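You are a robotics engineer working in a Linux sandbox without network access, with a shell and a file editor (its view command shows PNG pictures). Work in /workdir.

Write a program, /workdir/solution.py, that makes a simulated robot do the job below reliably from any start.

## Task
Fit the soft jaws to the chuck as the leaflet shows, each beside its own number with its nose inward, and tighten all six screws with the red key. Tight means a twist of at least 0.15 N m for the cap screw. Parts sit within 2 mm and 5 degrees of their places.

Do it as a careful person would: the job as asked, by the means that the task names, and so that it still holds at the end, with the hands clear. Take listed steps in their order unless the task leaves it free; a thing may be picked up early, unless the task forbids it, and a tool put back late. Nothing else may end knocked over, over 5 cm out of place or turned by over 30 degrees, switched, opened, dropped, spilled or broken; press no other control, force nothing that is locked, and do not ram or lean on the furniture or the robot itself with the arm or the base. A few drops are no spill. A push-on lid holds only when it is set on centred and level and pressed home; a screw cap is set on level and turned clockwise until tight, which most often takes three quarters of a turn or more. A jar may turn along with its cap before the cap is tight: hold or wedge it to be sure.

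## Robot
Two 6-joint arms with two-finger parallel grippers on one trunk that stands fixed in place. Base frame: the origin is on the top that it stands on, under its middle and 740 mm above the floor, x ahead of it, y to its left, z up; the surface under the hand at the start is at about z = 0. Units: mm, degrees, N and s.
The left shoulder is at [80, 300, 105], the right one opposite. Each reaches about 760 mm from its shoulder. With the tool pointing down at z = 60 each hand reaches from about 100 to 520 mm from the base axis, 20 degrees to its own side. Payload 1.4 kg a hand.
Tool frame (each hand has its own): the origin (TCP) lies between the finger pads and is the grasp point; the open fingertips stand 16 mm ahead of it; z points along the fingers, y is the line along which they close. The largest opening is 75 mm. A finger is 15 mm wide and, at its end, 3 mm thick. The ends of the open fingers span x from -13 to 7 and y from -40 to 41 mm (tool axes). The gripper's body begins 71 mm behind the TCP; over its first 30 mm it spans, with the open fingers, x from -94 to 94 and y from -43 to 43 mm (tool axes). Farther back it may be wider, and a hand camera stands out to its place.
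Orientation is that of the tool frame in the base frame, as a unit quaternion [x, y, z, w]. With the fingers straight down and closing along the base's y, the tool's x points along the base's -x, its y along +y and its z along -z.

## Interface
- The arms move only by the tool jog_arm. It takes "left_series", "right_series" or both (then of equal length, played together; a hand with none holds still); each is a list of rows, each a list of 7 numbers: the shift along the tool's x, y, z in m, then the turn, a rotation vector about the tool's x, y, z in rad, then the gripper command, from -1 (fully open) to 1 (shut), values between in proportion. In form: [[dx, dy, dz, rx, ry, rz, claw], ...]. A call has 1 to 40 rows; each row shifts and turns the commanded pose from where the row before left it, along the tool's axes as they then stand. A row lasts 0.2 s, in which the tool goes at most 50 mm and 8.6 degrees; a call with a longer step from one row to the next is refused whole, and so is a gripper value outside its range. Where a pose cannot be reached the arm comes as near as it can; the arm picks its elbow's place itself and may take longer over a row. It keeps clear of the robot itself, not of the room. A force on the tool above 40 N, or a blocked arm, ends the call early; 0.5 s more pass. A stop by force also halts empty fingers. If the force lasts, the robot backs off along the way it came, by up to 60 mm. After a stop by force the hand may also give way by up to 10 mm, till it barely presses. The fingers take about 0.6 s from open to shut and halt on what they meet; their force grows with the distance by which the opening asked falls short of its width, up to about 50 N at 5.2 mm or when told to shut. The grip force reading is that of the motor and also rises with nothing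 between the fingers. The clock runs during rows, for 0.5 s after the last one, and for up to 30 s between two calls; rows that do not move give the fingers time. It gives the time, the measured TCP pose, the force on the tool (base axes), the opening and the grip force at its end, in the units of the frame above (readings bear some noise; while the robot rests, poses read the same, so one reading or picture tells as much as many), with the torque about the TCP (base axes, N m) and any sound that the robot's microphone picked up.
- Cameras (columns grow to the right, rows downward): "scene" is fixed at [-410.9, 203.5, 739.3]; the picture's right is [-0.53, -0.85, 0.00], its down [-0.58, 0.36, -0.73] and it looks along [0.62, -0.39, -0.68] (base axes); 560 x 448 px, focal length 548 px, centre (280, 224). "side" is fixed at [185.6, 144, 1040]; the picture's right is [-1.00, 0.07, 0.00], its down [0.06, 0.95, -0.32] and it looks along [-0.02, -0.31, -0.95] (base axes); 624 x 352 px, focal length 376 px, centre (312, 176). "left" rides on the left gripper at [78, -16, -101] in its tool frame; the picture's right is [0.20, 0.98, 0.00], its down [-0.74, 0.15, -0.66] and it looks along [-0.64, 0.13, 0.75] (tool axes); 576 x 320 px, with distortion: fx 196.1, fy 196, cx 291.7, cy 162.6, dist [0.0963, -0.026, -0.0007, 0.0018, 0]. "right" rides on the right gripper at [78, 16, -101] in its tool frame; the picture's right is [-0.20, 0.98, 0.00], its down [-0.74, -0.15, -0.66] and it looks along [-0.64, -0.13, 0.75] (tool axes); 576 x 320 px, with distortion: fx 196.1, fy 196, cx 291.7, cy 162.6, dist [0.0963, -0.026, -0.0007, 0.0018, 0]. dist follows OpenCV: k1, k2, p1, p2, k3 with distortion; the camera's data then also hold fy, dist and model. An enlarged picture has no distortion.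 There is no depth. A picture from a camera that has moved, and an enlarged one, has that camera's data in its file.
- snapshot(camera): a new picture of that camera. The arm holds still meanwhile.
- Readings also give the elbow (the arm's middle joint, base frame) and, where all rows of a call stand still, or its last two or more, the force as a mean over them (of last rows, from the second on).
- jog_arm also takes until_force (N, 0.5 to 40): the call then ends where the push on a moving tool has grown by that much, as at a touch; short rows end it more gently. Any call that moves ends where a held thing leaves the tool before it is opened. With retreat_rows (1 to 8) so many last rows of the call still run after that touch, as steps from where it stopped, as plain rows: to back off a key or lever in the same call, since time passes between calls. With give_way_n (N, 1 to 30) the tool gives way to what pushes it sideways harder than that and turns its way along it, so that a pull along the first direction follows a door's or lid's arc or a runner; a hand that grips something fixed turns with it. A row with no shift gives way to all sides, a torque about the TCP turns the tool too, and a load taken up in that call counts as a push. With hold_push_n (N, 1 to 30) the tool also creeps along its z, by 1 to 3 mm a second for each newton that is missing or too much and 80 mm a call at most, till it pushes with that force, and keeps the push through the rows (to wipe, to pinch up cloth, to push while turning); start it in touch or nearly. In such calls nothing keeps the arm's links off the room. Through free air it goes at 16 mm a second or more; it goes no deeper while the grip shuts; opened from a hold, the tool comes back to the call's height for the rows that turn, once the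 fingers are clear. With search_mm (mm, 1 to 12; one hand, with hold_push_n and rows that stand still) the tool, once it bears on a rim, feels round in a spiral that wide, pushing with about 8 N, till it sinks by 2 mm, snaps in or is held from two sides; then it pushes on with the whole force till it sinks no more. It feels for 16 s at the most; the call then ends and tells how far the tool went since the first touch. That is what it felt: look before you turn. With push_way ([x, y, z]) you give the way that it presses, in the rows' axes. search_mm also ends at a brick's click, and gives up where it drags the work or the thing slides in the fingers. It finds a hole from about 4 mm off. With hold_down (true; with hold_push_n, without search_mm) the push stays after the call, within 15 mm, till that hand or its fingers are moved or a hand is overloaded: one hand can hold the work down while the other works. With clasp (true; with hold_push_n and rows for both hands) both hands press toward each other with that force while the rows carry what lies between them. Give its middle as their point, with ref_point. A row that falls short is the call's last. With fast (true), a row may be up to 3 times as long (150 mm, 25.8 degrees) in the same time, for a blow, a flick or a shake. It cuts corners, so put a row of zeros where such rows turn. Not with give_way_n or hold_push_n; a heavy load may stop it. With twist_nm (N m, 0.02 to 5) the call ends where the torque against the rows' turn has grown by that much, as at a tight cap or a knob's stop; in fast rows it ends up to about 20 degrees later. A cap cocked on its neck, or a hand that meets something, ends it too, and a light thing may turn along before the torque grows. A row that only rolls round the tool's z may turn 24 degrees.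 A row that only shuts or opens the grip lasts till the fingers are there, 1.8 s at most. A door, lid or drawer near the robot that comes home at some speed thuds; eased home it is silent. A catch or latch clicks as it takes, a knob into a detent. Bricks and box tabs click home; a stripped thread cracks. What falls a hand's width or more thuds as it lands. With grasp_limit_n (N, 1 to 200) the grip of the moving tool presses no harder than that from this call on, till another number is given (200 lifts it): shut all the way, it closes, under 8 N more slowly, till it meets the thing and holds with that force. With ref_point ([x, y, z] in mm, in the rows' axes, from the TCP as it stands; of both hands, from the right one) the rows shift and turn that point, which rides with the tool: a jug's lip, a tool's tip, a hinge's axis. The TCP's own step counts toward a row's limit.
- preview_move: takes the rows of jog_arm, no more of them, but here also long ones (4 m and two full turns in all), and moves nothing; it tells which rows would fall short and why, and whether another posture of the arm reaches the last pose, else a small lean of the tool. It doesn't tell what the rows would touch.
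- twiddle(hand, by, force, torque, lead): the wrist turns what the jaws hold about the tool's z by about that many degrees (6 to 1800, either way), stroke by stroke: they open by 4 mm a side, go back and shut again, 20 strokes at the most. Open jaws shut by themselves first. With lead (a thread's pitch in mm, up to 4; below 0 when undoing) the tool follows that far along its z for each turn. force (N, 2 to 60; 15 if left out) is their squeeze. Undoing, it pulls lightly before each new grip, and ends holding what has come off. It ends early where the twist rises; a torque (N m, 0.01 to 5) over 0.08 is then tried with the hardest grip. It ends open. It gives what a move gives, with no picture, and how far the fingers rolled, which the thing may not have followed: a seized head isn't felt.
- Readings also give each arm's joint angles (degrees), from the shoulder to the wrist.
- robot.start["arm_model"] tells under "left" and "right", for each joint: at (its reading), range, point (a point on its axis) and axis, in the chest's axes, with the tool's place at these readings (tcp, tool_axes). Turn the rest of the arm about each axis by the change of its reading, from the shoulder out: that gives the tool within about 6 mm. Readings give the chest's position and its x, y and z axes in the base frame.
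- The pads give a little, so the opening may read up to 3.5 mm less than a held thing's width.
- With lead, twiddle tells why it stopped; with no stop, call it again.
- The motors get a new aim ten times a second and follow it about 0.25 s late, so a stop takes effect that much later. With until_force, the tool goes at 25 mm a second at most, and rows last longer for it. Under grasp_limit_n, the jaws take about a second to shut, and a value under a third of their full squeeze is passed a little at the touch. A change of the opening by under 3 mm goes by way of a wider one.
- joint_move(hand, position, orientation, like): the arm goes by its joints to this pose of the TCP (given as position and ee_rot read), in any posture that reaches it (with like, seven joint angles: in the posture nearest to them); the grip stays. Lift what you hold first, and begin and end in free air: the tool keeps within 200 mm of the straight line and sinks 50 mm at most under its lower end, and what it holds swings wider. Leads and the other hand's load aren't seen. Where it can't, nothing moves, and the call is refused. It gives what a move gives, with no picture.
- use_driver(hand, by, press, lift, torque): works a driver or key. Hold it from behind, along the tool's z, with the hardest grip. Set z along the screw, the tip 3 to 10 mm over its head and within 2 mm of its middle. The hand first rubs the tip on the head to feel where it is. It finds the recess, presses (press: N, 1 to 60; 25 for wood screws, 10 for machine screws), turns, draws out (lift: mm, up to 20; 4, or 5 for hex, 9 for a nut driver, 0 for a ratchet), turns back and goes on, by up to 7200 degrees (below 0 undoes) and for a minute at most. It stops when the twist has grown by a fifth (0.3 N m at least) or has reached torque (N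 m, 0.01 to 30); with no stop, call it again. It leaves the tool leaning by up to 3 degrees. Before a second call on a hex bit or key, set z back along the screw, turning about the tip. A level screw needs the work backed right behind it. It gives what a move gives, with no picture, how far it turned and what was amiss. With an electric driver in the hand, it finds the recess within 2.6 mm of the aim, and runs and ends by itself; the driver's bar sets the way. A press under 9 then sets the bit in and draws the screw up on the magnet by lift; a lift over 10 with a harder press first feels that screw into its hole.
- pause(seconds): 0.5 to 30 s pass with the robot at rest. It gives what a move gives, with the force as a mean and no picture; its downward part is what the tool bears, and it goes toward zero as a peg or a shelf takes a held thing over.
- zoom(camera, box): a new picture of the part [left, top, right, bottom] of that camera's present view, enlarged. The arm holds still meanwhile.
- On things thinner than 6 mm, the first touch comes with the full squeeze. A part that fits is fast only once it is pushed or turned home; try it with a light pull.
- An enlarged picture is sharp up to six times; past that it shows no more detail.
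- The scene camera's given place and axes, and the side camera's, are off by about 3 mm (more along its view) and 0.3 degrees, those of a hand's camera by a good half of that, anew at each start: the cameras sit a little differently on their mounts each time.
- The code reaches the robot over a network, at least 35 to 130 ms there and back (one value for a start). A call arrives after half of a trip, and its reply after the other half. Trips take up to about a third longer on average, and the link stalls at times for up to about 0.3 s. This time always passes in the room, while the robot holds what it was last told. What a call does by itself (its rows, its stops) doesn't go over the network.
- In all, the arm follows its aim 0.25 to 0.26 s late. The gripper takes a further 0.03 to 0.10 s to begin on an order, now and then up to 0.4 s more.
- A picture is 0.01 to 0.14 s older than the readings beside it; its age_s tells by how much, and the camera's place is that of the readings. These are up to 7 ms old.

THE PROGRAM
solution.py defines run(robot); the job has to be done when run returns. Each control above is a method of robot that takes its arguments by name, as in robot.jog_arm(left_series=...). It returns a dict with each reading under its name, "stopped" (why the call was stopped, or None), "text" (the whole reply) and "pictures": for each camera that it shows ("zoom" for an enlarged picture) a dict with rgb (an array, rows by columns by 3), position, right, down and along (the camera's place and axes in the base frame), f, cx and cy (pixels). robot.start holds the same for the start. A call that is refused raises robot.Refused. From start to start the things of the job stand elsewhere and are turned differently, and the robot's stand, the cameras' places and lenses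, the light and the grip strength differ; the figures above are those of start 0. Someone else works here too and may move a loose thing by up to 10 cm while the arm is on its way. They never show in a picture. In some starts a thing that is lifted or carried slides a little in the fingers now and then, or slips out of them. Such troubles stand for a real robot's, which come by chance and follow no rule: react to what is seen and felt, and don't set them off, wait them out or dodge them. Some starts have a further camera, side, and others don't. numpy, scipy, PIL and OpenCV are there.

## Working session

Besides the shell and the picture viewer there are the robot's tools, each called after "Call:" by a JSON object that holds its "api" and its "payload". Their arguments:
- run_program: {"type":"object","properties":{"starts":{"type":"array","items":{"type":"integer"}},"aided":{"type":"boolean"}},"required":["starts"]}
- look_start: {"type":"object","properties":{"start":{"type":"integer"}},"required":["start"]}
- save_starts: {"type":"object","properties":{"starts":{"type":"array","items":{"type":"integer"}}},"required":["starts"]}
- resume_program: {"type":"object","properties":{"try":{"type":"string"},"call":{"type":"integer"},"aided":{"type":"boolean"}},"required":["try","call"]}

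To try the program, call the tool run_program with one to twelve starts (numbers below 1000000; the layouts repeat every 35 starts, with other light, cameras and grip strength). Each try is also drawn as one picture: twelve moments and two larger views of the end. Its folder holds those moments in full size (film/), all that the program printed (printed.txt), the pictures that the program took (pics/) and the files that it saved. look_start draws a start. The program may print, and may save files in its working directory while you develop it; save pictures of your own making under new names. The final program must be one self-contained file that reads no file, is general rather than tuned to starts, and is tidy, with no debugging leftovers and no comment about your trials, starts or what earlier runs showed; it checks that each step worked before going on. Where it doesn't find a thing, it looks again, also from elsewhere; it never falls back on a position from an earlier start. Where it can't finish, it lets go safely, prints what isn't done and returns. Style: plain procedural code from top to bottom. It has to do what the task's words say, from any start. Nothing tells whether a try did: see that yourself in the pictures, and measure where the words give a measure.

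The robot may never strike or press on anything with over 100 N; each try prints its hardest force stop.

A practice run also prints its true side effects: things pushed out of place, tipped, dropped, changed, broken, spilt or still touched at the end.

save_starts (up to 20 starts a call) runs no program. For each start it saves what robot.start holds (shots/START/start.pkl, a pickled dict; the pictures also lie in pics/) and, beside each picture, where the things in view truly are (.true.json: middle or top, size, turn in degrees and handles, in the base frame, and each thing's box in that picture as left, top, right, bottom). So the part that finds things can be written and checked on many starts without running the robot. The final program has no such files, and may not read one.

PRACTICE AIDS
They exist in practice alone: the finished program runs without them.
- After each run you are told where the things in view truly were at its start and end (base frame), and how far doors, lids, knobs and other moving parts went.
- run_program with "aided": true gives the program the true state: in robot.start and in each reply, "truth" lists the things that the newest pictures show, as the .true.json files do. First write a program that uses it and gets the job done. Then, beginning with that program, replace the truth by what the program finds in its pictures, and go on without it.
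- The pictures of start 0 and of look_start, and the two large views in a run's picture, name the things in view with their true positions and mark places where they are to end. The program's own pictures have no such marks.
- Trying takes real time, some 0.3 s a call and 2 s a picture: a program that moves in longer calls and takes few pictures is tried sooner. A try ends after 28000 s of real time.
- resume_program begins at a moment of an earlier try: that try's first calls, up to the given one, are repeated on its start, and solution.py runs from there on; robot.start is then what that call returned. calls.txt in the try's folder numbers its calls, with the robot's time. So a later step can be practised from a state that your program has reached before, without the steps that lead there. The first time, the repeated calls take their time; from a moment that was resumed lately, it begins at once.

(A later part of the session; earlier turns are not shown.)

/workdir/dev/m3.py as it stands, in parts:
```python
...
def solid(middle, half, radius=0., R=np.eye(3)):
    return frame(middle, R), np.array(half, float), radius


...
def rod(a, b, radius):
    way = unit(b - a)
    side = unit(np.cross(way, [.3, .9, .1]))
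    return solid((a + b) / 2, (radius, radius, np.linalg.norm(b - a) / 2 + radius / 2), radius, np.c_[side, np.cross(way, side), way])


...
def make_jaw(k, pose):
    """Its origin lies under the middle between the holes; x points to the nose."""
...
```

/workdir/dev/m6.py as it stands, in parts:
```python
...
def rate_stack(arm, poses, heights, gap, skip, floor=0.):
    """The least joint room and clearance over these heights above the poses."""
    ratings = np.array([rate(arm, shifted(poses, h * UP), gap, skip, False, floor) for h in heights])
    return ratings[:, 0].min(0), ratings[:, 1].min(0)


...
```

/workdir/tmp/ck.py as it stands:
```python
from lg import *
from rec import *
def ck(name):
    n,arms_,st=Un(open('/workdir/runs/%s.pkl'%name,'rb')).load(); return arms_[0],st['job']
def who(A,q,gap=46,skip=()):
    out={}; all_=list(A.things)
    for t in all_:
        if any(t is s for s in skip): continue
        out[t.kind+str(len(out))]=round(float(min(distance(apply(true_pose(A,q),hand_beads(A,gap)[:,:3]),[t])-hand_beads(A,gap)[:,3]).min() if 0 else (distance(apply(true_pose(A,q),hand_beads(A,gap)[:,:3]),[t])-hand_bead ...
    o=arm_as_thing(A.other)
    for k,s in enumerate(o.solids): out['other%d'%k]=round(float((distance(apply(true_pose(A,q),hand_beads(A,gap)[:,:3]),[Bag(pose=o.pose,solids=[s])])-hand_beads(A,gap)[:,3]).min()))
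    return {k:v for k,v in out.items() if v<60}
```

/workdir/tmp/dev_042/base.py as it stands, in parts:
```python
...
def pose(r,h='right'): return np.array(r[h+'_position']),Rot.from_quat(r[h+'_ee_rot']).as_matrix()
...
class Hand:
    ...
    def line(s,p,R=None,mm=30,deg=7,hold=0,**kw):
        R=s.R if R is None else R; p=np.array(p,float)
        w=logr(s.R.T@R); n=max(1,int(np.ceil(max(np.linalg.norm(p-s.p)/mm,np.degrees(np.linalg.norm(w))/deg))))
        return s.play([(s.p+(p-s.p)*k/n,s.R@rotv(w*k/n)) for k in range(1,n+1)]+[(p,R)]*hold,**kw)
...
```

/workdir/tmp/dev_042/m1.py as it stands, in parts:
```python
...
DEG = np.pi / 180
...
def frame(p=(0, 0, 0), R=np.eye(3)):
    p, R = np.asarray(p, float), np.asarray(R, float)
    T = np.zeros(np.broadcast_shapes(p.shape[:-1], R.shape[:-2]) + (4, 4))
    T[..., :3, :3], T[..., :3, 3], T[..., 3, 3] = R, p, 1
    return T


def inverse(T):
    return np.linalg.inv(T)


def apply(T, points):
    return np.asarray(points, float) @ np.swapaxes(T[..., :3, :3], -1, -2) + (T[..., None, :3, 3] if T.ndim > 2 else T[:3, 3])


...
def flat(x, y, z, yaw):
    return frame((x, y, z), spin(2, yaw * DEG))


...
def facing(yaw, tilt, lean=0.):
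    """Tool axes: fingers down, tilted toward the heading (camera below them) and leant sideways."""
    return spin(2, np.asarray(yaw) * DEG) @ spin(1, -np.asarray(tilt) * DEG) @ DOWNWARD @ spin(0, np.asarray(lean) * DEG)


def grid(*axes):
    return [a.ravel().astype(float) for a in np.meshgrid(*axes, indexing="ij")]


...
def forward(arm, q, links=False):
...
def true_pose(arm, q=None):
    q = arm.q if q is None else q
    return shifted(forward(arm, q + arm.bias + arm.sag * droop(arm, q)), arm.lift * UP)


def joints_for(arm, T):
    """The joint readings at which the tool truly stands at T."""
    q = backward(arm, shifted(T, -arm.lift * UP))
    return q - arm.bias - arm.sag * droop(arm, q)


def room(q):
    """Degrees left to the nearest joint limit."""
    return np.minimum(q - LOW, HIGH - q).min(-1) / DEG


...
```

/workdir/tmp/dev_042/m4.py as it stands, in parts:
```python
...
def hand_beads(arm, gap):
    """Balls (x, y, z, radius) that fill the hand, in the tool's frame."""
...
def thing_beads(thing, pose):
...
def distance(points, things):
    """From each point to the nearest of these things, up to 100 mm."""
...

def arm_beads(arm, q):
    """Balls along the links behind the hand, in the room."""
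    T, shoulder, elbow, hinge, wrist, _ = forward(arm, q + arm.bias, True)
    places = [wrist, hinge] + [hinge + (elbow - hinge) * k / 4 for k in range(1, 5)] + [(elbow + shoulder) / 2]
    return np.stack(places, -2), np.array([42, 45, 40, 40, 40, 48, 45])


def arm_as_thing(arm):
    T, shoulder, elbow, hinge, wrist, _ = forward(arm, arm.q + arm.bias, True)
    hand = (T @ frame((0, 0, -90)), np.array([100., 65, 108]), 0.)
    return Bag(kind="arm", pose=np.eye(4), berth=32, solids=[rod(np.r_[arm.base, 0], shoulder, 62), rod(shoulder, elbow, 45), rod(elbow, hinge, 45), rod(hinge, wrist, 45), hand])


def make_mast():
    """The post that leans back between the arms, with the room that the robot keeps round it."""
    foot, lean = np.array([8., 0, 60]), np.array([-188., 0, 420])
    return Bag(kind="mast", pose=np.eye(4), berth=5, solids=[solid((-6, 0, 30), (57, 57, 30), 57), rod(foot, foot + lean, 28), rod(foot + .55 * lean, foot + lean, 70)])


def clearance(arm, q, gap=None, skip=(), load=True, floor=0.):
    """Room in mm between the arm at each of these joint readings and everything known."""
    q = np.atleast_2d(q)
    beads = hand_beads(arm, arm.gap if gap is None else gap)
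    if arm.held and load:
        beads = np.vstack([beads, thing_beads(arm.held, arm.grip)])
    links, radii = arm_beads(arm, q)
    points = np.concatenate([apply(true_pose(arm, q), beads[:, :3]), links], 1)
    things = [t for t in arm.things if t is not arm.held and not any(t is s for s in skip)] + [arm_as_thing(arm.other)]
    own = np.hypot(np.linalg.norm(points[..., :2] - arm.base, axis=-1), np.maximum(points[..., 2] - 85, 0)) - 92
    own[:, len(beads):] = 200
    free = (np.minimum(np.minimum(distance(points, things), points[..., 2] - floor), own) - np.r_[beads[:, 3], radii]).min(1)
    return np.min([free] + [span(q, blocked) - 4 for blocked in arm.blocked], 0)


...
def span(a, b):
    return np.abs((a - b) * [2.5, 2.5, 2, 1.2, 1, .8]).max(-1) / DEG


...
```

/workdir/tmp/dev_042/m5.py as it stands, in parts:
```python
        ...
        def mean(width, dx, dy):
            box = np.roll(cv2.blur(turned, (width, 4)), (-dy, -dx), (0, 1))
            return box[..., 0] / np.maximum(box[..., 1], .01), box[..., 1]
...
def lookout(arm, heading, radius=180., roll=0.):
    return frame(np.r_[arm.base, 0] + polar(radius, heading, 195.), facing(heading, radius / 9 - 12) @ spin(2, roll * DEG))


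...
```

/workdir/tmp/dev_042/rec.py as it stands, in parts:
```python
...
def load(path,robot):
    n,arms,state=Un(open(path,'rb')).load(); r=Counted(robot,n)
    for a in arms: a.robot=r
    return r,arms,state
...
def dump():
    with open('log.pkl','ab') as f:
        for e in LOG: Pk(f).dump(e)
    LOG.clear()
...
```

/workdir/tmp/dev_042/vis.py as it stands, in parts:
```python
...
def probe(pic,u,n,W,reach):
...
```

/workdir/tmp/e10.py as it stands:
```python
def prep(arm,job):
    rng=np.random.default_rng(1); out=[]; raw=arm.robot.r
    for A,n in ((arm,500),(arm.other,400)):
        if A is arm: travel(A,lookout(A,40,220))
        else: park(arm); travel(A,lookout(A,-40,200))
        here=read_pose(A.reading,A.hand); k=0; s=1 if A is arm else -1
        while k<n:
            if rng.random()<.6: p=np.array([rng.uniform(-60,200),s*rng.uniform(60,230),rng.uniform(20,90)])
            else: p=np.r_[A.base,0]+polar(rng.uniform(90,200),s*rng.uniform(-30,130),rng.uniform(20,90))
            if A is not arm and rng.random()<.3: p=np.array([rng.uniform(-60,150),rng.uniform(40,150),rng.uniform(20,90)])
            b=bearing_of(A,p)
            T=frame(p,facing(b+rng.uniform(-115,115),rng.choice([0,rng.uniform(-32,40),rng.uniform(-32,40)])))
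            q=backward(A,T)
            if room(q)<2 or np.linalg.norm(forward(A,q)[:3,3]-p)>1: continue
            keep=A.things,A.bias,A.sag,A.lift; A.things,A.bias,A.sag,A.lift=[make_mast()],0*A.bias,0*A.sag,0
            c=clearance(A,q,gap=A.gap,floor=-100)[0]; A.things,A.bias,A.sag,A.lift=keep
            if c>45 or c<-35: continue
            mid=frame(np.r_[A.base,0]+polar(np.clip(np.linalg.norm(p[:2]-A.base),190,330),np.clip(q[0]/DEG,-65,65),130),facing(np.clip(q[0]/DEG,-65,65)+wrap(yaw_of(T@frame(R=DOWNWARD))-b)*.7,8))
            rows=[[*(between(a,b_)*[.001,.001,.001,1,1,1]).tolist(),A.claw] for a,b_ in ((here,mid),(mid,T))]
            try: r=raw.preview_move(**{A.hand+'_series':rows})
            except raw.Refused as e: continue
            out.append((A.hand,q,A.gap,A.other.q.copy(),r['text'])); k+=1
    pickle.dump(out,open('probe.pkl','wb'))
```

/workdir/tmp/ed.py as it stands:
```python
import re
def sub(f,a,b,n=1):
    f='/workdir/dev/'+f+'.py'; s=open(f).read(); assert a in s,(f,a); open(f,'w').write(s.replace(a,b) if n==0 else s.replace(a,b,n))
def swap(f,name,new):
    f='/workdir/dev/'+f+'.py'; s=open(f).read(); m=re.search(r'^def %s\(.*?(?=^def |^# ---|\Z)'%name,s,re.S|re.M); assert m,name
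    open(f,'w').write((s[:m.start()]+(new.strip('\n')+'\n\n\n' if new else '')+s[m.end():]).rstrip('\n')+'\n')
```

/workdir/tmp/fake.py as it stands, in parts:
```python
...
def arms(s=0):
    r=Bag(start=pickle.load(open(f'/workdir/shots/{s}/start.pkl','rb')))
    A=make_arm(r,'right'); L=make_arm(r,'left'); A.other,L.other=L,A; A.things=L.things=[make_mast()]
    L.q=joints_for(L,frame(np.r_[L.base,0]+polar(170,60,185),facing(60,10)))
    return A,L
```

```bash
cd /workdir/tmp; cat > p2.py <<'E'
from ck import *
import pickle,re
P=pickle.load(open('/workdir/runs/050_start106/probe.pkl','rb'))
R,job=ck('042_start106/s16'); L=R.other
for A in (R,L): A.bias=0*A.bias;A.sag=0*A.sag;A.lift=0
print(R.base,L.base,R.height,R.offset)
rows=[]
for hand,q,gap,oq,t in P:
    A=R if hand=='right' else L; A.other.q=oq
    ok='every row is in reach' in t
    m=re.search(r'\(row (\d+): the arm would meet (the robot.s body|the other arm); short by ([\d.]+) mm and ([\d.]+)',t)
    if not ok and (not m or m[1]!='2'): continue
    b=hand_beads(A,gap); links,rad=arm_beads(A,q); pts=np.vstack([apply(forward(A,q),b[:,:3]),links]); r=np.r_[b[:,3],rad]
    mast=make_mast(); o=arm_as_thing(A.other)
    d=[(distance(pts,[Bag(pose=np.eye(4),solids=[s])])-r).min() for s in mast.solids+o.solids[:2]]
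    own=(np.hypot(np.linalg.norm(pts[:len(b),:2]-A.base,axis=-1),np.maximum(pts[:len(b),2]-85,0))-92-b[:,3]).min()
    rows.append((hand,q,gap,oq,0 if ok else 1 if 'body' in m[2] else 2,0 if ok else float(m[3]),d+[own]))
pickle.dump(rows,open('p2.pkl','wb'))
D=np.array([r[6] for r in rows]); y=np.array([r[4] for r in rows]); sh=np.array([r[5] for r in rows])
print(len(y),np.bincount(y))
names=['foot','rod','top','obase','oupper','own']
berth=np.array([5,5,5,32,32,0])
near=np.argmin(D-berth,1)
for k,n in enumerate(names):
    s=near==k
    print(n,s.sum())
    for lo in range(-40,80,6):
        ss=s&(D[:,k]>=lo)&(D[:,k]<lo+6)
        if ss.any(): print('   %d..: ok %d body %d other %d'%(lo,(y[ss]==0).sum(),(y[ss]==1).sum(),(y[ss]==2).sum()))
E
python p2.py
```

```text
[  60. -300.] [ 60. 300.] 104.9 20.00099997500125
900 [629 256  15]
foot 90
   -34..: ok 0 body 2 other 0
   -28..: ok 0 body 5 other 0
   -22..: ok 0 body 7 other 0
   -16..: ok 0 body 6 other 0
   -10..: ok 9 body 6 other 0
   -4..: ok 4 body 4 other 0
   2..: ok 15 body 0 other 0
   8..: ok 11 body 1 other 0
   14..: ok 10 body 0 other 0
   20..: ok 10 body 0 other 0
rod 86
   -34..: ok 0 body 1 other 0
   -28..: ok 0 body 9 other 0
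   -22..: ok 0 body 11 other 0
   -16..: ok 0 body 9 other 0
   -10..: ok 4 body 7 other 0
   -4..: ok 5 body 7 other 0
   2..: ok 12 body 2 other 0
   8..: ok 10 body 0 other 0
   14..: ok 4 body 0 other 0
   20..: ok 5 body 0 other 0
top 94
   -34..: ok 3 body 4 other 0
   -28..: ok 6 body 9 other 0
   -22..: ok 4 body 6 other 0
   -16..: ok 8 body 7 other 0
   -10..: ok 4 body 5 other 0
   -4..: ok 8 body 6 other 0
   2..: ok 6 body 4 other 0
   8..: ok 5 body 2 other 0
   14..: ok 4 body 0 other 0
   20..: ok 2 body 1 other 0
obase 286
   -4..: ok 1 body 2 other 3
   2..: ok 0 body 4 other 3
   8..: ok 2 body 6 other 3
   14..: ok 3 body 3 other 2
   20..: ok 3 body 3 other 1
   26..: ok 9 body 3 other 0
   32..: ok 8 body 3 other 0
   38..: ok 5 body 3 other 0
   44..: ok 4 body 1 other 0
   50..: ok 211 body 0 other 0
oupper 29
   -4..: ok 0 body 0 other 1
   2..: ok 1 body 0 other 0
   8..: ok 1 body 0 other 1
   20..: ok 1 body 0 other 1
   26..: ok 5 body 2 other 0
   32..: ok 3 body 1 other 0
   38..: ok 4 body 0 other 0
   44..: ok 5 body 0 other 0
   50..: ok 3 body 0 other 0
own 315
   -40..: ok 2 body 2 other 0
   -34..: ok 2 body 25 other 0
   -28..: ok 10 body 24 other 0
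   -22..: ok 18 body 20 other 0
   -16..: ok 35 body 10 other 0
   -10..: ok 26 body 15 other 0
   -4..: ok 38 body 5 other 0
   2..: ok 28 body 2 other 0
   8..: ok 34 body 0 other 0
   14..: ok 18 body 1 other 0
```

```bash
cd /workdir/tmp; cat > p3.py <<'E'
from ck import *
import pickle
rows=pickle.load(open('p2.pkl','rb'))
R,job=ck('042_start106/s16'); L=R.other
for A in (R,L): A.bias=0*A.bias;A.sag=0*A.sag;A.lift=0
xs,ys=np.arange(-200,260,2.),np.arange(-40,460,2.)
ims=[]
for z in (10,40,70,100,130,170):
    im=np.full((len(ys),len(xs),3),255,'u1'); bad=np.zeros(im.shape[:2],'f4')
    free=np.zeros(im.shape[:2],'u1')
    for hand,q,gap,oq,y,sh,d in rows:
        A=R if hand=='right' else L
        b=hand_beads(A,gap); links,rad=arm_beads(A,q); pts=np.vstack([apply(forward(A,q),b[:,:3]),links[:2]]); r=np.r_[b[:,3],rad[:2]]
        m=np.zeros(im.shape[:2],'u1')
        for p,rr in zip(pts,r):
            if abs(p[2]-z)<rr+3:
                cv2.circle(m,(int((p[0]+200)/2),int((abs(p[1])+40)/2)),int(np.sqrt(max(rr*rr-(p[2]-z)**2,1))/2),1,-1)
        if y==0: free|=m
        else: bad+=m
    im[bad>0]=(150,150,255); im[free>0]=(150,220,150)
    for x in range(-200,260,50): cv2.line(im,(int((x+200)/2),0),(int((x+200)/2),999),(120,120,120),1)
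    for y in range(0,460,50): cv2.line(im,(0,int((y+40)/2)),(999,int((y+40)/2)),(120,120,120),1)
    im=cv2.resize(im,None,fx=2,fy=2,interpolation=0); cv2.putText(im,'z%d'%z,(5,20),0,.7,(0,0,0),2); ims.append(im)
cv2.imwrite('a.jpg',np.vstack([np.hstack(ims[:3]),np.hstack(ims[3:])]))
E
python p3.py
```

```text
(no output)
```

View /workdir/tmp/a.jpg

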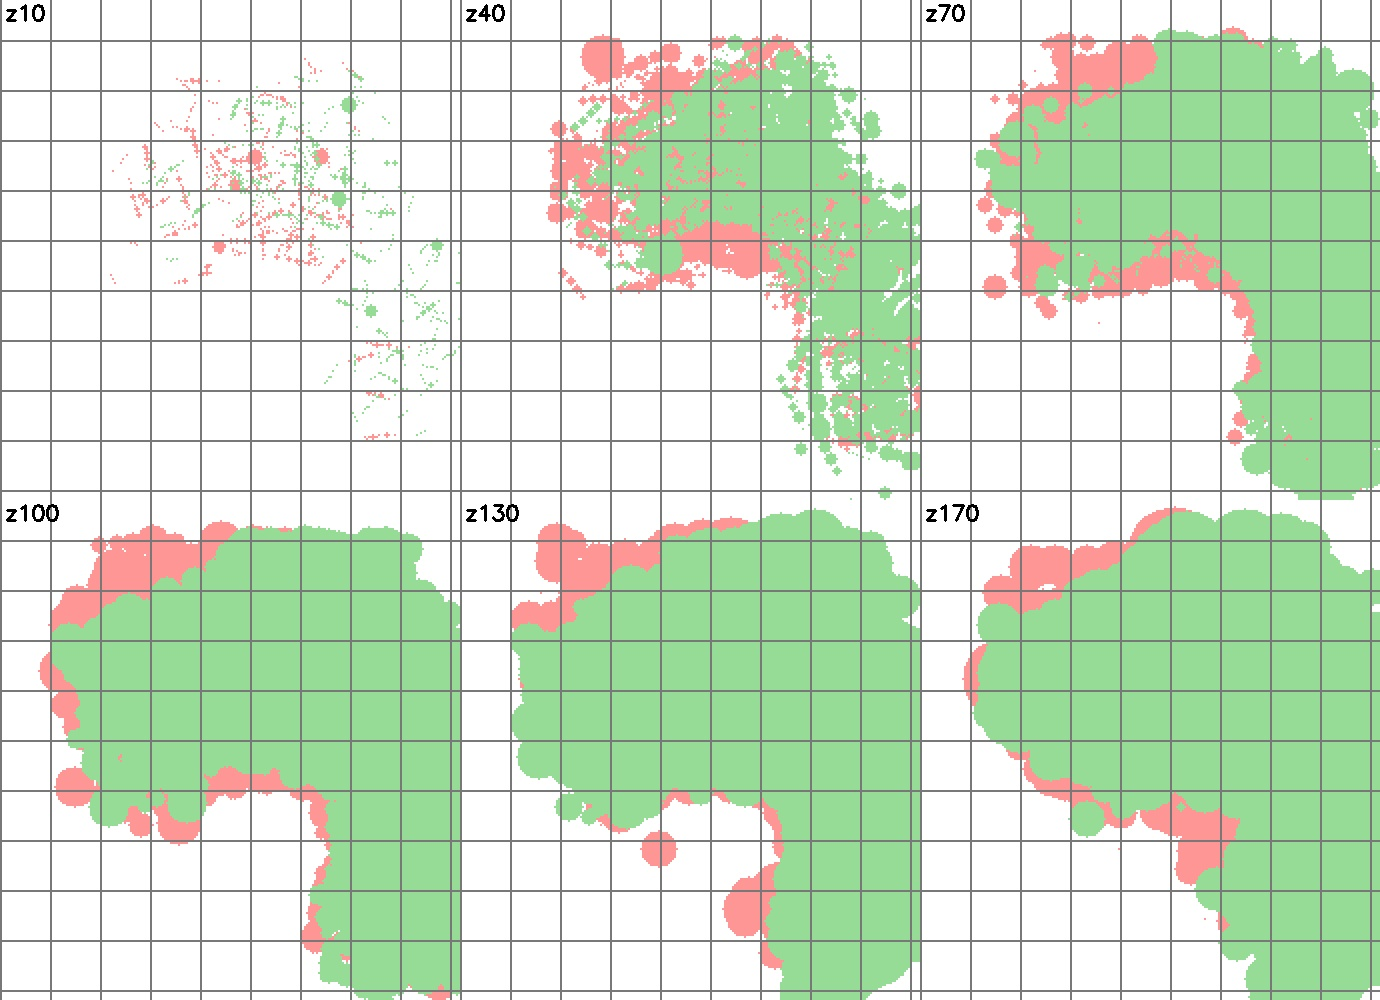

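```bash
cd /workdir/tmp; cat > p4.py <<'E'
from ck import *
import pickle
from scipy.optimize import minimize
rows=pickle.load(open('p2.pkl','rb'))
R,job=ck('042_start106/s16'); L=R.other
for A in (R,L): A.bias=0*A.bias;A.sag=0*A.sag;A.lift=0
PT=[];RR=[];Y=[];SH=[];OWN=[]
for hand,q,gap,oq,y,sh,d in rows:
    A=R if hand=='right' else L
    b=hand_beads(A,gap); links,rad=arm_beads(A,q); PT.append(np.vstack([apply(forward(A,q),b[:,:3]),links])); RR.append(np.r_[b[:,3],rad]); Y.append(y); SH.append(sh); OWN.append(-1 if hand=='right' else 1)
PT,RR,Y,SH,OWN=map(np.array,(PT,RR,Y,SH,OWN)); nb=len(b)
print(PT.shape)
def sd(P,T,half,radius):
    p=np.abs(apply(inverse(T),P))-half
    a,b=p[...,0]+radius,p[...,1]+radius
    side=np.hypot(np.maximum(a,0),np.maximum(b,0))+np.minimum(np.maximum(a,b),0)-radius
    return np.hypot(np.maximum(side,0),np.maximum(p[...,2],0))+np.minimum(np.maximum(side,p[...,2]),0)
def cap(P,a,b,r):
    w=b-a; t=np.clip((P-a)@w/(w@w),0,1); return np.linalg.norm(P-a-t[...,None]*w,axis=-1)-r
# groups of beads
grp=np.array([0]*(nb-22)+[1]*16+[2]*3+[3,4,4]+[5,6,7,7,7,7,7])
names='bx by0 bz br cx colr colz mx mr mz rx rz lx rr  g1 g2 g3 g4 g5 g6 tr t0'.split()
v0=np.array([60,60,20,50,60,70,100,-6,57,30,8,60,-188,33, 0,0,0,0,0,0,40,.55]); sp=np.array([10,25,25,15,10,15,25,15,15,20,15,25,30,10,6,6,6,6,8,8,20,.1])
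def parts(v):
    bx,by0,bz,br,cx,colr,colz,mx,mr,mz,rx,rz,lx,rr,*g,tr,t0=v
    r=RR+np.r_[0,g,0][grp]; out=[]
    for s in (-1,1):
        a=cap(PT,np.array([bx,s*300-by0,bz]),np.array([bx,s*300+by0,bz]),br)-r
        c=cap(PT,np.array([cx,s*300,0]),np.array([cx,s*300,colz]),colr)-r
        for m in (a,c): m[OWN==s,nb:]=200
        out+=[a.min(1),c.min(1)]
    foot=np.array([rx,0,rz]); lean=np.array([lx,0,420])
    out+=[(cap(PT,np.array([mx,0,-50]),np.array([mx,0,mz]),mr)-r).min(1),(cap(PT,foot,foot+lean,rr)-r).min(1),(cap(PT,foot+t0*lean,foot+lean,tr)-r).min(1)]
    return np.array(out).T
def loss(u):
    d=parts(v0+u*sp).min(1); k=Y<2; s=np.where(Y==0,1,-1)
    return np.log1p(np.logaddexp(0,-(s*d)[k]/2)).sum()+.3*(u*u).sum()
u=minimize(loss,0*v0,method='L-BFGS-B',options=dict(maxiter=60,eps=1e-3)).x; v=v0+u*sp
print(dict(zip(names,v.round(1))))
D=parts(v); d=D.min(1)
for lo in range(-30,40,5):
    s=(d>=lo)&(d<lo+5); print(lo,np.bincount(Y[s],minlength=3))
for i in np.nonzero((Y>0)&(d>6)|(Y==0)&(d<-6))[0]: print(rows[i][0],Y[i],SH[i],(rows[i][1]/DEG).round(),D[i].round())
E
time python p4.py
```

```text
(900, 91, 3)
{'bx': np.float64(60.4), 'by0': np.float64(73.8), 'bz': np.float64(17.5), 'br': np.float64(46.7), 'cx': np.float64(62.5), 'colr': np.float64(59.7), 'colz': np.float64(109.0), 'mx': np.float64(-8.1), 'mr': np.float64(66.8), 'mz': np.float64(1.2), 'rx': np.float64(-6.3), 'rz': np.float64(31.4), 'lx': np.float64(-204.6), 'rr': np.float64(41.6), 'g1': np.float64(2.5), 'g2': np.float64(-0.0), 'g3': np.float64(-0.6), 'g4': np.float64(0.1), 'g5': np.float64(-0.0), 'g6': np.float64(15.8), 'tr': np.float64(68.5), 't0': np.float64(0.5)}
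-30 [ 0 17  1]
-25 [ 0 22  0]
-20 [ 2 23  3]
-15 [ 3 37  3]
-10 [ 2 52  4]
-5 [16 50  1]
0 [56 18  3]
5 [80  7  0]
10 [56  4  0]
15 [62  1  0]
20 [72  0  0]
25 [63  0  0]
30 [47  0  0]
35 [50  0  0]
right 0 0.0 [ 101.   30.   81.   69.   -0. -103.] [200. 200.  55.  93.  30.  -9.  14.]
right 1 139.0 [98. 55. 44. 81. -0. 45.] [200. 200.  12.  17.  63.  33.  19.]
right 1 22.0 [114. -11. 132.  60.  -0. -64.] [ 53.  89. 256. 302.  26.  15.  16.]
right 1 147.0 [104.  35.  70.  45.  12.  20.] [200. 200.  49.  31.  74.  13.  11.]
right 1 44.0 [113. -12. 134.  67.  -3.  18.] [  9.  28. 272. 322.  53.  42.  19.]
right 0 0.0 [ 25. -44. 147.  59.  10.  28.] [ 36. -10. 397. 446. 179. 186. 213.]
right 1 18.0 [ 89. -31. 141.  70.  -0.  84.] [  8.  25. 309. 353.  86.  92.  84.]
left 0 0.0 [ -87.  -10.  129.   64.  -15. -102.] [219. 263.  51.  82.  42. -13.  42.]
left 1 116.0 [-97.  41.  66.  62.  -9. -38.] [ 31.  15. 200. 200.  64.   6.  31.]
left 1 11.0 [-86.  25.  95.  59.   3.  89.] [ 58.  98. 198. 200.  10.  11.  76.]
left 0 0.0 [ 17. -43. 147.  66.  -4. -24.] [417. 463.  20. -16. 206. 168. 141.]
left 0 0.0 [-30. -46. 143.  67.  -6. -20.] [385. 430.  48. -17. 195. 204. 210.]
left 1 10.0 [-106.   -8.  124.   77.   -1.    6.] [249. 291.  36.  41.  61.  36.  20.]
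left 0 0.0 [-99.  -4. 131.  53.  -0.  12.] [189. 239.  51.  25.  12. -12.  21.]
left 1 8.0 [-106.   -8.  132.   69.  -21.   57.] [233. 284.  29.  54.  28.  21.  13.]
real	0m50.775s
user	0m52.095s
sys	0m3.431s
```

```bash
cd /workdir/tmp; cp -r ../dev ../tmp/dev_050; cat > e11.py <<'E'
from ed import *
swap('m4','arm_beads','''
def arm_beads(arm, q):
    """The hand's pose, and balls along the links behind it, in the room."""
    T, shoulder, elbow, hinge, wrist, _ = forward(arm, q, True)
    places = [wrist, hinge] + [hinge + (elbow - hinge) * k / 4 for k in range(1, 5)] + [(elbow + shoulder) / 2]
    return np.stack(places, -2), np.array([42, 45, 40, 40, 40, 48, 45])
'''.replace("The hand's pose, and balls","Balls"))
swap('m4','arm_as_thing','''
def arm_as_thing(arm):
    T, shoulder, elbow, hinge, wrist, _ = forward(arm, arm.q + arm.bias, True)
    hand = (T @ frame((0, 0, -90)), np.array([100., 65, 108]), 0.)
    return Bag(kind="arm", pose=np.eye(4), berth=28, solids=[rod(shoulder, elbow, 45), rod(elbow, hinge, 45), rod(hinge, wrist, 45), hand])
''')
swap('m4','make_mast','''
def make_mast():
    """The post that leans back between the arms."""
    return Bag(kind="mast", pose=np.eye(4), solids=[solid((-6, 0, 20), (52, 52, 20), 52), rod(np.array([0., 0, 40]), np.array([-200., 0, 470]), 28)])


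def body_distance(arm, points):
    """From each point to the room that the robot keeps free round its mast and the feet of its arms."""
    foot, rooms = np.r_[np.abs(arm.base), 0], []
    points = np.where([False, True, False], np.abs(points), points)
    for a, way, radius in ((foot + (0, -74, 17), (0, 148, 0), 49), (foot, (2, 0, 105), 62), ((-8, 0, 0), (0, 0, 3), 69),
                           ((-6, 0, 31), (-205, 0, 420), 44), ((-108, 0, 241), (-103, 0, 210), 70)):
        along = np.clip((points - a) @ way / np.dot(way, way), 0, 1)
        rooms.append(np.linalg.norm(points - a - along[..., None] * way, axis=-1) - radius)
    return np.min(rooms, 0)
''')
swap('m4','clearance','''
def clearance(arm, q, gap=None, skip=(), load=True, floor=0.):
    """Room in mm between the arm at each of these joint readings and everything known. The robot judges its own body by the readings."""
    q = np.atleast_2d(q)
    beads = hand_beads(arm, arm.gap if gap is None else gap)
    if arm.held and load:
        beads = np.vstack([beads, thing_beads(arm.held, arm.grip)])
    links, radii = arm_beads(arm, q + arm.bias)
    points, radii = np.concatenate([apply(true_pose(arm, q), beads[:, :3]), links], 1), np.r_[beads[:, 3], radii]
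    read = np.concatenate([apply(forward(arm, q), beads[:, :3]), arm_beads(arm, q)[0][:, :-1]], 1)
    things = [t for t in arm.things if t is not arm.held and not any(t is s for s in skip)] + [arm_as_thing(arm.other)]
    free = (np.minimum(distance(points, things), points[..., 2] - floor) - radii).min(1)
    return np.min([free, (body_distance(arm, read) - radii[:-1]).min(1)] + [span(q, blocked) - 4 for blocked in arm.blocked], 0)
''')
E
python e11.py; cat > p5.py <<'E'
from ck import *
import pickle,time
rows=pickle.load(open('p2.pkl','rb'))
R,job=ck('042_start106/s16'); L=R.other
for A in (R,L): A.bias=0*A.bias;A.sag=0*A.sag;A.lift=0; A.things=[make_mast()]; A.blocked=[]
d=[];Y=[]
for hand,q,gap,oq,y,sh,_ in rows:
    A=R if hand=='right' else L; A.other.q=oq
    d.append(clearance(A,q,gap,floor=-100)[0]); Y.append(y)
d,Y=np.array(d),np.array(Y)
for lo in range(-30,40,5):
    s=(d>=lo)&(d<lo+5); print(lo,np.bincount(Y[s],minlength=3))
P=pickle.load(open('/workdir/runs/034_start35/probe.pkl','rb')); print(len(P),str(P[0])[:400])
E
python p5.py; ls ../shots | wc -l; ls ../shots/0 ../shots/0/pics; cat tb.py | head -30
```

```text
-30 [ 0 21  1]
-25 [ 2 18  2]
-20 [ 4 28  5]
-15 [ 3 33  3]
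-10 [ 3 66  1]
-5 [25 35  2]
0 [74 14  0]
5 [70  9  0]
10 [64  2  0]
15 [58  0  0]
20 [75  1  0]
25 [58  0  0]
30 [51  1  0]
35 [42  0  0]
1200 (array([[  0.96,   0.28,  -0.03,   4.73],
       [  0.28,  -0.96,  -0.01, 112.17],
       [ -0.03,   0.  ,  -1.  ,  46.04],
       [  0.  ,   0.  ,   0.  ,   1.  ]]), array([ 1.8 ,  0.57,  1.4 ,  1.17, -0.03, -1.63]), np.float64(-13.001041784056653), "right hand would fall short: row 2 (row 2: the arm would meet the robot's body; short by 163.0 mm and 72.0 degrees; another posture of the arm reach
35
../shots/0:
pics
start.pkl

../shots/0/pics:
000_left.json
000_left.png
000_left.true.json
000_right.json
000_right.png
000_right.true.json
000_scene.json
000_scene.png
000_scene.true.json
000_side.json
000_side.png
000_side.true.json
from lg import *
import m5
for run in ['030_start35','030_start36','030_start46','030_start62']:
    L=logs(run)
    for e in [e for e in L if e['tag']=='wide'][6:22]:
        p=unpack(e); A,_=arms(0)
        m5.view=lambda *a,**k:p
        print(run,e['call'],end=' '); m5.spot_block(A,p); print()
```

```bash
cd /workdir/tmp; python - <<'E'
import json
for f in ('scene','side'):
    d=json.load(open('/workdir/shots/0/pics/000_%s.true.json'%f)); print(str(d)[:2200])
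E
cat fake.py; grep -l "true.json" *.py ../dev/*.py; cat ../runs/042_start70/dbg.txt | grep -n "jaw?\|calibrated\|leaflet\|key?" | head -20
```

```text
{'time_s': 0.0, 'things': [{'name': 'soft jaw', 'centre': [39.0, -126.0, 15.0], 'size': [69.0, 26.0, 30.0], 'yaw': -144.0, 'tilt': 0, 'foot_top_z': [0.0, 30.0], 'box': [285, 299, 329, 332]}, {'name': 'soft jaw', 'centre': [42.0, 139.0, 15.0], 'size': [69.0, 26.0, 30.0], 'yaw': -179.0, 'tilt': 0, 'foot_top_z': [0.0, 30.0], 'box': [137, 368, 173, 418]}, {'name': 'soft jaw', 'centre': [192.0, 49.0, 15.0], 'size': [69.0, 26.0, 30.0], 'yaw': -83.0, 'tilt': 0, 'foot_top_z': [0.0, 30.0], 'box': [149, 277, 192, 313]}, {'name': 'cap screw', 'centre': [251.0, -306.0, 18.0], 'size': [13.0, 13.0, 35.0], 'yaw': 11.0, 'tilt': 0, 'foot_top_z': [0.0, 35.0], 'box': [320, 195, 326, 211]}, {'name': 'cap screw', 'centre': [414.0, -322.0, 24.0], 'size': [13.0, 13.0, 35.0], 'yaw': 45.0, 'tilt': 0, 'foot_top_z': [6.0, 41.0], 'box': [282, 149, 288, 160]}, {'name': 'cap screw', 'centre': [418.0, -374.0, 18.0], 'size': [13.0, 13.0, 35.0], 'yaw': 105.0, 'tilt': 0, 'foot_top_z': [0.0, 35.0]}, {'name': 'cap screw', 'centre': [435.0, -181.0, 18.0], 'size': [13.0, 13.0, 35.0], 'yaw': -167.0, 'tilt': 0, 'foot_top_z': [0.0, 35.0], 'box': [220, 167, 227, 183]}, {'name': 'cap screw', 'centre': [497.0, -248.0, 18.0], 'size': [13.0, 13.0, 35.0], 'yaw': 69.0, 'tilt': 0, 'foot_top_z': [0.0, 35.0], 'box': [234, 143, 241, 158]}, {'name': 'cap screw', 'centre': [548.0, -228.0, 18.0], 'size': [13.0, 13.0, 35.0], 'yaw': 71.0, 'tilt': 0, 'foot_top_z': [0.0, 35.0], 'box': [216, 135, 222, 150]}, {'name': 't-handle hex key', 'centre': [580.0, -368.0, 65.0], 'size': [80.0, 18.0, 110.0], 'yaw': -45.0, 'tilt': 0, 'foot_top_z': [10.0, 120.0]}, {'name': 'chuck leaflet', 'centre':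 [458.0, 91.0, 133.0], 'size': [420.0, 193.0, 265.0], 'yaw': -54.0, 'tilt': 0, 'foot_top_z': [0.0, 265.0], 'box': [0, 45, 191, 314]}]}
{'time_s': 0.0, 'things': [{'name': 'soft jaw', 'centre': [39.0, -126.0, 15.0], 'size': [69.0, 26.0, 30.0], 'yaw': -144.0, 'tilt': 0, 'foot_top_z': [0.0, 30.0], 'box': [347, 185, 370, 207]}, {'name': 'soft jaw', 'centre': [42.0, 139.0, 15.0], 'size': [69.0, 26.0, 30.0], 'yaw': -179.0, 'tilt': 0, 'foot_top_z': [0.0, 30.0], 'box': [353, 289, 382, 302]}, {'name': 'soft jaw', 'centre': [192.0, 49.0, 15.0], 'size': [69.0, 26.0, 30.0], 'yaw': -83.0, 'tilt': 0, 'foot_top_z': [0.0, 30.0], 'box': [300, 250, 314, 278]}, {'name': 'cap screw', 'centre': [251.0, -306.0, 18.0], 'size': [13.0, 13.0, 35.0], 'yaw': 11.0, 'tilt': 0, 'foot_top_z': [0.0, 35.0]}, {'name': 'cap screw', 'centre': [414.0, -322.0, 24.0], 'size': [13.0, 13.0, 35.0], 'yaw': 45.0, 'tilt': 0, 'foot_top_z': [6.0, 41.0]}, {'name': 'cap screw', 'centre': [418.0, -374.0, 18.0], 'size': [13.0, 13.0, 35.0], 'yaw': 105.0, 'tilt': 0, 'foot_top_z': [0.0, 35.0]}, {'name': 'cap screw', 'centre': [435.0, -181.0, 18.0], 'size': [13.0, 13.0, 35.0], 'yaw': -167.0, 'tilt': 0, 'foot_top_z': [0.0, 35.0]}, {'name': 'cap screw', 'centre': [497.0, -248.0, 18.0], 'size': [13.0, 13.0, 35.0], 'yaw': 69.0, 'tilt': 0, 'foot_top_z': [0.0, 35.0]}, {'name': 'cap screw', 'centre': [548.0, -228.0, 18.0], 'size': [13.0, 13.0, 35.0], 'yaw': 71.0, 'tilt': 0, 'foot_top_z': [0.0, 35.0], 'box': [173, 170, 181, 177]}, {'name': 't-handle hex key', 'centre': [580.0, -368.0, 65.0], 'size': [80.0, 18.0, 110.0], 'yaw': -45.0, 'tilt': 0, 'foot_top_z': [10.0, 120.0], 'box': [159, 121, 169, 127]}, {'name': 'chuck leaflet', 'centre': [458.0, 91.0, 133.0], 'size': [420.0, 193.0, 265.0], 'yaw': -54.0, 'tilt': 0, 'foot_top_z': [0.0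, 265.0], 'box': [96, 205, 286, 352]}]}
import sys,pickle; sys.path.insert(0,'/workdir/dev')
from dbg import *
from m5 import *
def arms(s=0):
    r=Bag(start=pickle.load(open(f'/workdir/shots/{s}/start.pkl','rb')))
    A=make_arm(r,'right'); L=make_arm(r,'left'); A.other,L.other=L,A; A.things=L.things=[make_mast()]
    L.q=joints_for(L,frame(np.r_[L.base,0]+polar(170,60,185),facing(60,10)))
    return A,L
k6.py
k7.py
tab.py
1:leaflet [437.94  97.93] -54.59535502580743
11:calibrated 13 [-0.   -0.15  0.15  4.46 -0.02  2.45] [ 0.   -0.04  0.08  0.06 -0.46  0.  ] [ 0.33  0.3   0.52  0.03 -0.14 -0.1 ] [ 259.55 -141.49   55.5 ] 45.103172450267074
12:leaflet [435.42 101.29] -54.596497870268486
14:jaw? 0 [ 412.75 -362.62   22.  ] 0.45 0.16 20 [ 378.1  -344.43   17.49] 56
15:jaw? 0 [170.26  31.45  22.  ] 0.56 0.24 24 [163.39  37.84   0.61] -130
16:jaw? 0 [ 438.85 -337.28   22.  ] 0.44 0.14 18 [ 402.5  -348.5     0.58] 86
17:jaw? 1 [ 18.13 125.37  22.  ] 0.63 0.95 112 [ 11.96 142.9    3.09] 2
18:jaw? 2 [173.4   16.75  22.  ] 0.83 0.96 123 [171.61  44.37   1.9 ] 97
19:key? [ 549.99 -360.32  110.  ] 0.56 0.96 81 [ 560.28 -361.53    4.69] -44
33:jaw? 0 [ 396.24 -228.72   22.  ] 0.37 0.24 20 [ 377.64 -228.52   -3.47] -171
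34:jaw? 0 [ 423.45 -369.18   22.  ] 0.4 0.24 24 [ 411.99 -357.32   -2.98] 154
35:jaw? 0 [ 472.63 -312.85   22.  ] 0.34 0.11 11 [ 454.88 -325.02    3.59] 162
37:jaw? 0 [ 472.09 -301.54   22.  ] 0.33 0.09 11 [ 465.83 -288.97   -9.1 ] 75
38:jaw? 0 [ 396.79 -223.82   22.  ] 0.39 0.16 16 [ 381.49 -218.36    6.2 ] 146
40:jaw? 0 [ 421.02 -376.76   22.  ] 0.35 0.11 12 [ 417.37 -363.81    1.86] 109
41:jaw? 0 [ 599.1  -418.48   22.  ] 0.37 0.22 22 [ 573.04 -390.45   12.99] 151
42:jaw? 0 [ 485.   -310.31   22.  ] 0.34 0.17 17 [ 467.81 -307.66    2.46] 154
44:jaw? 0 [   0.34 -122.39   22.  ] 0.9 0.91 115 [  13.84 -126.18    1.67] 36
```

```bash
cd /workdir/tmp; cat > f1.py <<'E'
from ck import *
import json,glob
import m8
def layout(s):
    T={}
    for f in glob.glob('/workdir/shots/%d/pics/*.true.json'%s):
        for t in json.load(open(f))['things']: T[(t['name'],tuple(t['centre']))]=t
    return list(T.values())
if __name__=='__main__':
    cal=[ck('042_start%d/s2'%s)[0] for s in (38,70,78,91,106,132)]
    R=cal[0]; L=R.other; print('left',L.q/DEG)
    yaw, tilt = grid((0, 180), (0, 8, -8, 16, -16, 24, -24, 32,-32, 40))
    grips=inverse(frame((4, 0, 24), facing(yaw, tilt)))
    rng=np.random.default_rng(0)
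    parkedR=joints_for(R,lookout(R,-100,230)); parkedL=L.q.copy()
    for s in range(35):
        js=[t for t in layout(s) if t['name']=='soft jaw']
        for k,t in enumerate(js):
            if t['centre'][0]>150 and t['centre'][1]<60: continue
            res=[]
            for n in range(24):
                c=cal[n%6]; sh=np.r_[rng.uniform(-35,35,2),0]; out=[]
                jaws=[make_jaw(i,flat(*(np.array(u['centre'])*[1,1,0]+sh),u['yaw']+180)@frame((-8.5,0,0))) for i,u in enumerate(js)]
                for A in (R,L):
                    A.bias,A.sag,A.lift=(c.bias,c.sag,c.lift) if A is not cal[n%6] else (c.bias,c.sag,c.lift); A.blocked=[]; A.held=None; A.things=[make_mast()]+jaws
                    R.q,L.q=parkedR,parkedL
                    sp,fr=rate_stack(A,jaws[k].pose@inverse(grips),(0,20,45),46,[jaws[k]])
                    out.append(np.where(sp>1.5,fr,-99).max())
                res.append(out)
            res=np.array(res); b=res.max(1)
            if (res[:,0]<8).any(): print(s,len(js),t['centre'][:2],t['yaw'],'right ok %.2f left ok %.2f  either>1 %.2f >8 %.2f'%((res[:,0]>1).mean(),(res[:,1]>1).mean(),(b>1).mean(),(b>8).mean()))
E
time python f1.py
```

```text
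left [100.02 -10.36  96.77  79.6    0.46   0.4 ]
0 3 [39.0, -126.0] -144.0 right ok 0.92 left ok 0.75  either>1 0.92 >8 0.00
0 3 [42.0, 139.0] -179.0 right ok 0.54 left ok 0.62  either>1 0.62 >8 0.00
1 3 [184.0, 120.0] 107.0 right ok 1.00 left ok 1.00  either>1 1.00 >8 0.00
2 3 [113.0, -122.0] -170.0 right ok 1.00 left ok 1.00  either>1 1.00 >8 0.00
2 3 [164.0, 98.0] -71.0 right ok 1.00 left ok 1.00  either>1 1.00 >8 0.00
3 3 [273.0, 101.0] 91.0 right ok 1.00 left ok 1.00  either>1 1.00 >8 0.00
4 3 [133.0, -139.0] -101.0 right ok 1.00 left ok 0.96  either>1 1.00 >8 0.00
4 3 [119.0, 37.0] 76.0 right ok 1.00 left ok 0.96  either>1 1.00 >8 0.00
5 3 [139.0, -73.0] -160.0 right ok 1.00 left ok 1.00  either>1 1.00 >8 0.00
6 3 [125.0, 11.0] 70.0 right ok 1.00 left ok 1.00  either>1 1.00 >8 0.00
7 3 [159.0, 83.0] 39.0 right ok 1.00 left ok 1.00  either>1 1.00 >8 0.00
8 3 [235.0, 142.0] -88.0 right ok 1.00 left ok 1.00  either>1 1.00 >8 0.00
9 3 [190.0, 123.0] 0.0 right ok 1.00 left ok 1.00  either>1 1.00 >8 0.00
9 3 [79.0, 97.0] 168.0 right ok 0.92 left ok 0.88  either>1 0.92 >8 0.00
10 3 [299.0, 149.0] -88.0 right ok 1.00 left ok 1.00  either>1 1.00 >8 0.00
11 3 [92.0, 101.0] 137.0 right ok 1.00 left ok 1.00  either>1 1.00 >8 0.00
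11 3 [-73.0, 142.0] -127.0 right ok 0.12 left ok 0.83  either>1 0.88 >8 0.00
11 3 [106.0, -39.0] 31.0 right ok 0.92 left ok 0.92  either>1 0.96 >8 0.00
12 3 [101.0, -97.0] -33.0 right ok 1.00 left ok 1.00  either>1 1.00 >8 0.00
12 3 [107.0, 5.0] 58.0 right ok 0.96 left ok 0.88  either>1 0.96 >8 0.00
13 3 [134.0, -144.0] 92.0 right ok 1.00 left ok 0.96  either>1 1.00 >8 0.00
13 3 [57.0, 103.0] -45.0 right ok 0.75 left ok 0.75  either>1 0.83 >8 0.00
14 3 [194.0, 136.0] -115.0 right ok 1.00 left ok 1.00  either>1 1.00 >8 0.00
15 3 [102.0, 15.0] 50.0 right ok 0.88 left ok 0.71  either>1 0.88 >8 0.00
15 3 [184.0, 144.0] 17.0 right ok 1.00 left ok 1.00  either>1 1.00 >8 0.00
16 3 [167.0, 99.0] 2.0 right ok 1.00 left ok 1.00  either>1 1.00 >8 0.00
17 3 [285.0, 86.0] 147.0 right ok 0.96 left ok 1.00  either>1 1.00 >8 0.00
18 3 [250.0, 107.0] 90.0 right ok 1.00 left ok 1.00  either>1 1.00 >8 0.00
18 3 [143.0, 26.0] -5.0 right ok 1.00 left ok 1.00  either>1 1.00 >8 0.00
19 3 [141.0, -20.0] -37.0 right ok 1.00 left ok 1.00  either>1 1.00 >8 0.00
19 3 [0.0, 105.0] -10.0 right ok 0.58 left ok 0.50  either>1 0.62 >8 0.00
19 3 [251.0, 111.0] 5.0 right ok 1.00 left ok 1.00  either>1 1.00 >8 0.00
20 3 [247.0, 158.0] 177.0 right ok 0.79 left ok 1.00  either>1 1.00 >8 0.00
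22 3 [362.0, 121.0] -169.0 right ok 1.00 left ok 1.00  either>1 1.00 >8 0.00
23 3 [237.0, 161.0] -87.0 right ok 1.00 left ok 1.00  either>1 1.00 >8 0.00
24 3 [341.0, 163.0] 109.0 right ok 1.00 left ok 1.00  either>1 1.00 >8 0.00
24 3 [101.0, -39.0] -154.0 right ok 0.96 left ok 0.83  either>1 0.96 >8 0.00
25 3 [108.0, 51.0] 114.0 right ok 1.00 left ok 0.96  either>1 1.00 >8 0.00
25 3 [133.0, 125.0] -10.0 right ok 1.00 left ok 1.00  either>1 1.00 >8 0.00
25 3 [144.0, -51.0] 122.0 right ok 1.00 left ok 1.00  either>1 1.00 >8 0.00
26 3 [139.0, 32.0] 162.0 right ok 1.00 left ok 1.00  either>1 1.00 >8 0.00
26 3 [204.0, 153.0] 56.0 right ok 1.00 left ok 1.00  either>1 1.00 >8 0.00
26 3 [244.0, 87.0] 44.0 right ok 1.00 left ok 1.00  either>1 1.00 >8 0.00
27 3 [301.0, 149.0] 46.0 right ok 1.00 left ok 1.00  either>1 1.00 >8 0.00
28 3 [120.0, -8.0] -138.0 right ok 1.00 left ok 0.96  either>1 1.00 >8 0.00
29 3 [140.0, -42.0] -169.0 right ok 1.00 left ok 1.00  either>1 1.00 >8 0.00
30 3 [207.0, 108.0] 134.0 right ok 1.00 left ok 1.00  either>1 1.00 >8 0.00
31 3 [87.0, -102.0] -16.0 right ok 1.00 left ok 1.00  either>1 1.00 >8 0.00
31 3 [291.0, 88.0] 90.0 right ok 1.00 left ok 1.00  either>1 1.00 >8 0.00
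32 3 [121.0, -67.0] -102.0 right ok 1.00 left ok 1.00  either>1 1.00 >8 0.00
32 3 [110.0, 108.0] -58.0 right ok 1.00 left ok 1.00  either>1 1.00 >8 0.00
33 3 [209.0, 142.0] -112.0 right ok 1.00 left ok 1.00  either>1 1.00 >8 0.00
33 3 [84.0, 92.0] -105.0 right ok 0.83 left ok 0.71  either>1 0.88 >8 0.00
33 3 [254.0, 61.0] 87.0 right ok 1.00 left ok 1.00  either>1 1.00 >8 0.00
34 3 [146.0, -67.0] -146.0 right ok 1.00 left ok 1.00  either>1 1.00 >8 0.00
real	0m30.410s
user	0m30.499s
sys	0m0.064s
```

```bash
cd /workdir/runs; for s in 0 35 70 1 36 71 106 21 56 91 27 62 97 132 8 43 78 3 38 11 46; do f=$(grep -l "^calibrated" *_start$s/dbg.txt 2>/dev/null | tail -1); [ -n "$f" ] && echo "$s $((s%35)) $(grep -m1 '^calibrated' $f | sed 's/.*\[\([^[]*\)\] \(.*\)/\1 \2/')"; done
```

```text
70 0  259.55 -141.49   55.5  45.103172450267074
71 1  356.06 -144.25   55.5  45.146579564004206
106 1  356.16 -144.22   55.5  45.09587594770206
56 21  236.63 -351.31   55.5  -0.35226281361657824
91 21  236.54 -350.96   55.5  -0.24305045074310722
97 27  427.85 -208.62   55.5  45.71516955239511
132 27  428.03 -208.51   55.5  45.77398915891676
43 8  412.61 -216.96   55.5  44.83873136888691
78 8  412.5 -216.9   55.5 44.849767136613785
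38 3  422.   -222.99   55.5  44.368347942133205
```

Call:
{"api": "save_starts", "payload": {"starts": [35,70,105,140,175,210,245,280,54,89,124,159,194,229,46,81,116,151]}}

```text
shots/35: start.pkl, pics/000_scene.true.json, pics/000_right.true.json, pics/000_left.true.json, pics/000_side.true.json
shots/70: start.pkl, pics/000_scene.true.json, pics/000_right.true.json, pics/000_left.true.json, pics/000_side.true.json
shots/105: start.pkl, pics/000_scene.true.json, pics/000_right.true.json, pics/000_left.true.json, pics/000_side.true.json
shots/140: start.pkl, pics/000_scene.true.json, pics/000_right.true.json, pics/000_left.true.json, pics/000_side.true.json
shots/175: start.pkl, pics/000_scene.true.json, pics/000_right.true.json, pics/000_left.true.json, pics/000_side.true.json
shots/210: start.pkl, pics/000_scene.true.json, pics/000_right.true.json, pics/000_left.true.json, pics/000_side.true.json
shots/245: start.pkl, pics/000_scene.true.json, pics/000_right.true.json, pics/000_left.true.json, pics/000_side.true.json
shots/280: start.pkl, pics/000_scene.true.json, pics/000_right.true.json, pics/000_left.true.json, pics/000_side.true.json
shots/54: start.pkl, pics/000_scene.true.json, pics/000_right.true.json, pics/000_left.true.json, pics/000_side.true.json
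shots/89: start.pkl, pics/000_scene.true.json, pics/000_right.true.json, pics/000_left.true.json, pics/000_side.true.json
shots/124: start.pkl, pics/000_scene.true.json, pics/000_right.true.json, pics/000_left.true.json, pics/000_side.true.json
shots/159: start.pkl, pics/000_scene.true.json, pics/000_right.true.json, pics/000_left.true.json, pics/000_side.true.json
shots/194: start.pkl, pics/000_scene.true.json, pics/000_right.true.json, pics/000_left.true.json, pics/000_side.true.json
shots/229: start.pkl, pics/000_scene.true.json, pics/000_right.true.json, pics/000_left.true.json, pics/000_side.true.json
shots/46: start.pkl, pics/000_scene.true.json, pics/000_right.true.json, pics/000_left.true.json, pics/000_side.true.json
shots/81: start.pkl, pics/000_scene.true.json, pics/000_right.true.json, pics/000_left.true.json, pics/000_side.true.json
shots/116: start.pkl, pics/000_scene.true.json, pics/000_right.true.json, pics/000_left.true.json, pics/000_side.true.json
shots/151: start.pkl, pics/000_scene.true.json, pics/000_right.true.json, pics/000_left.true.json, pics/000_side.true.json
```

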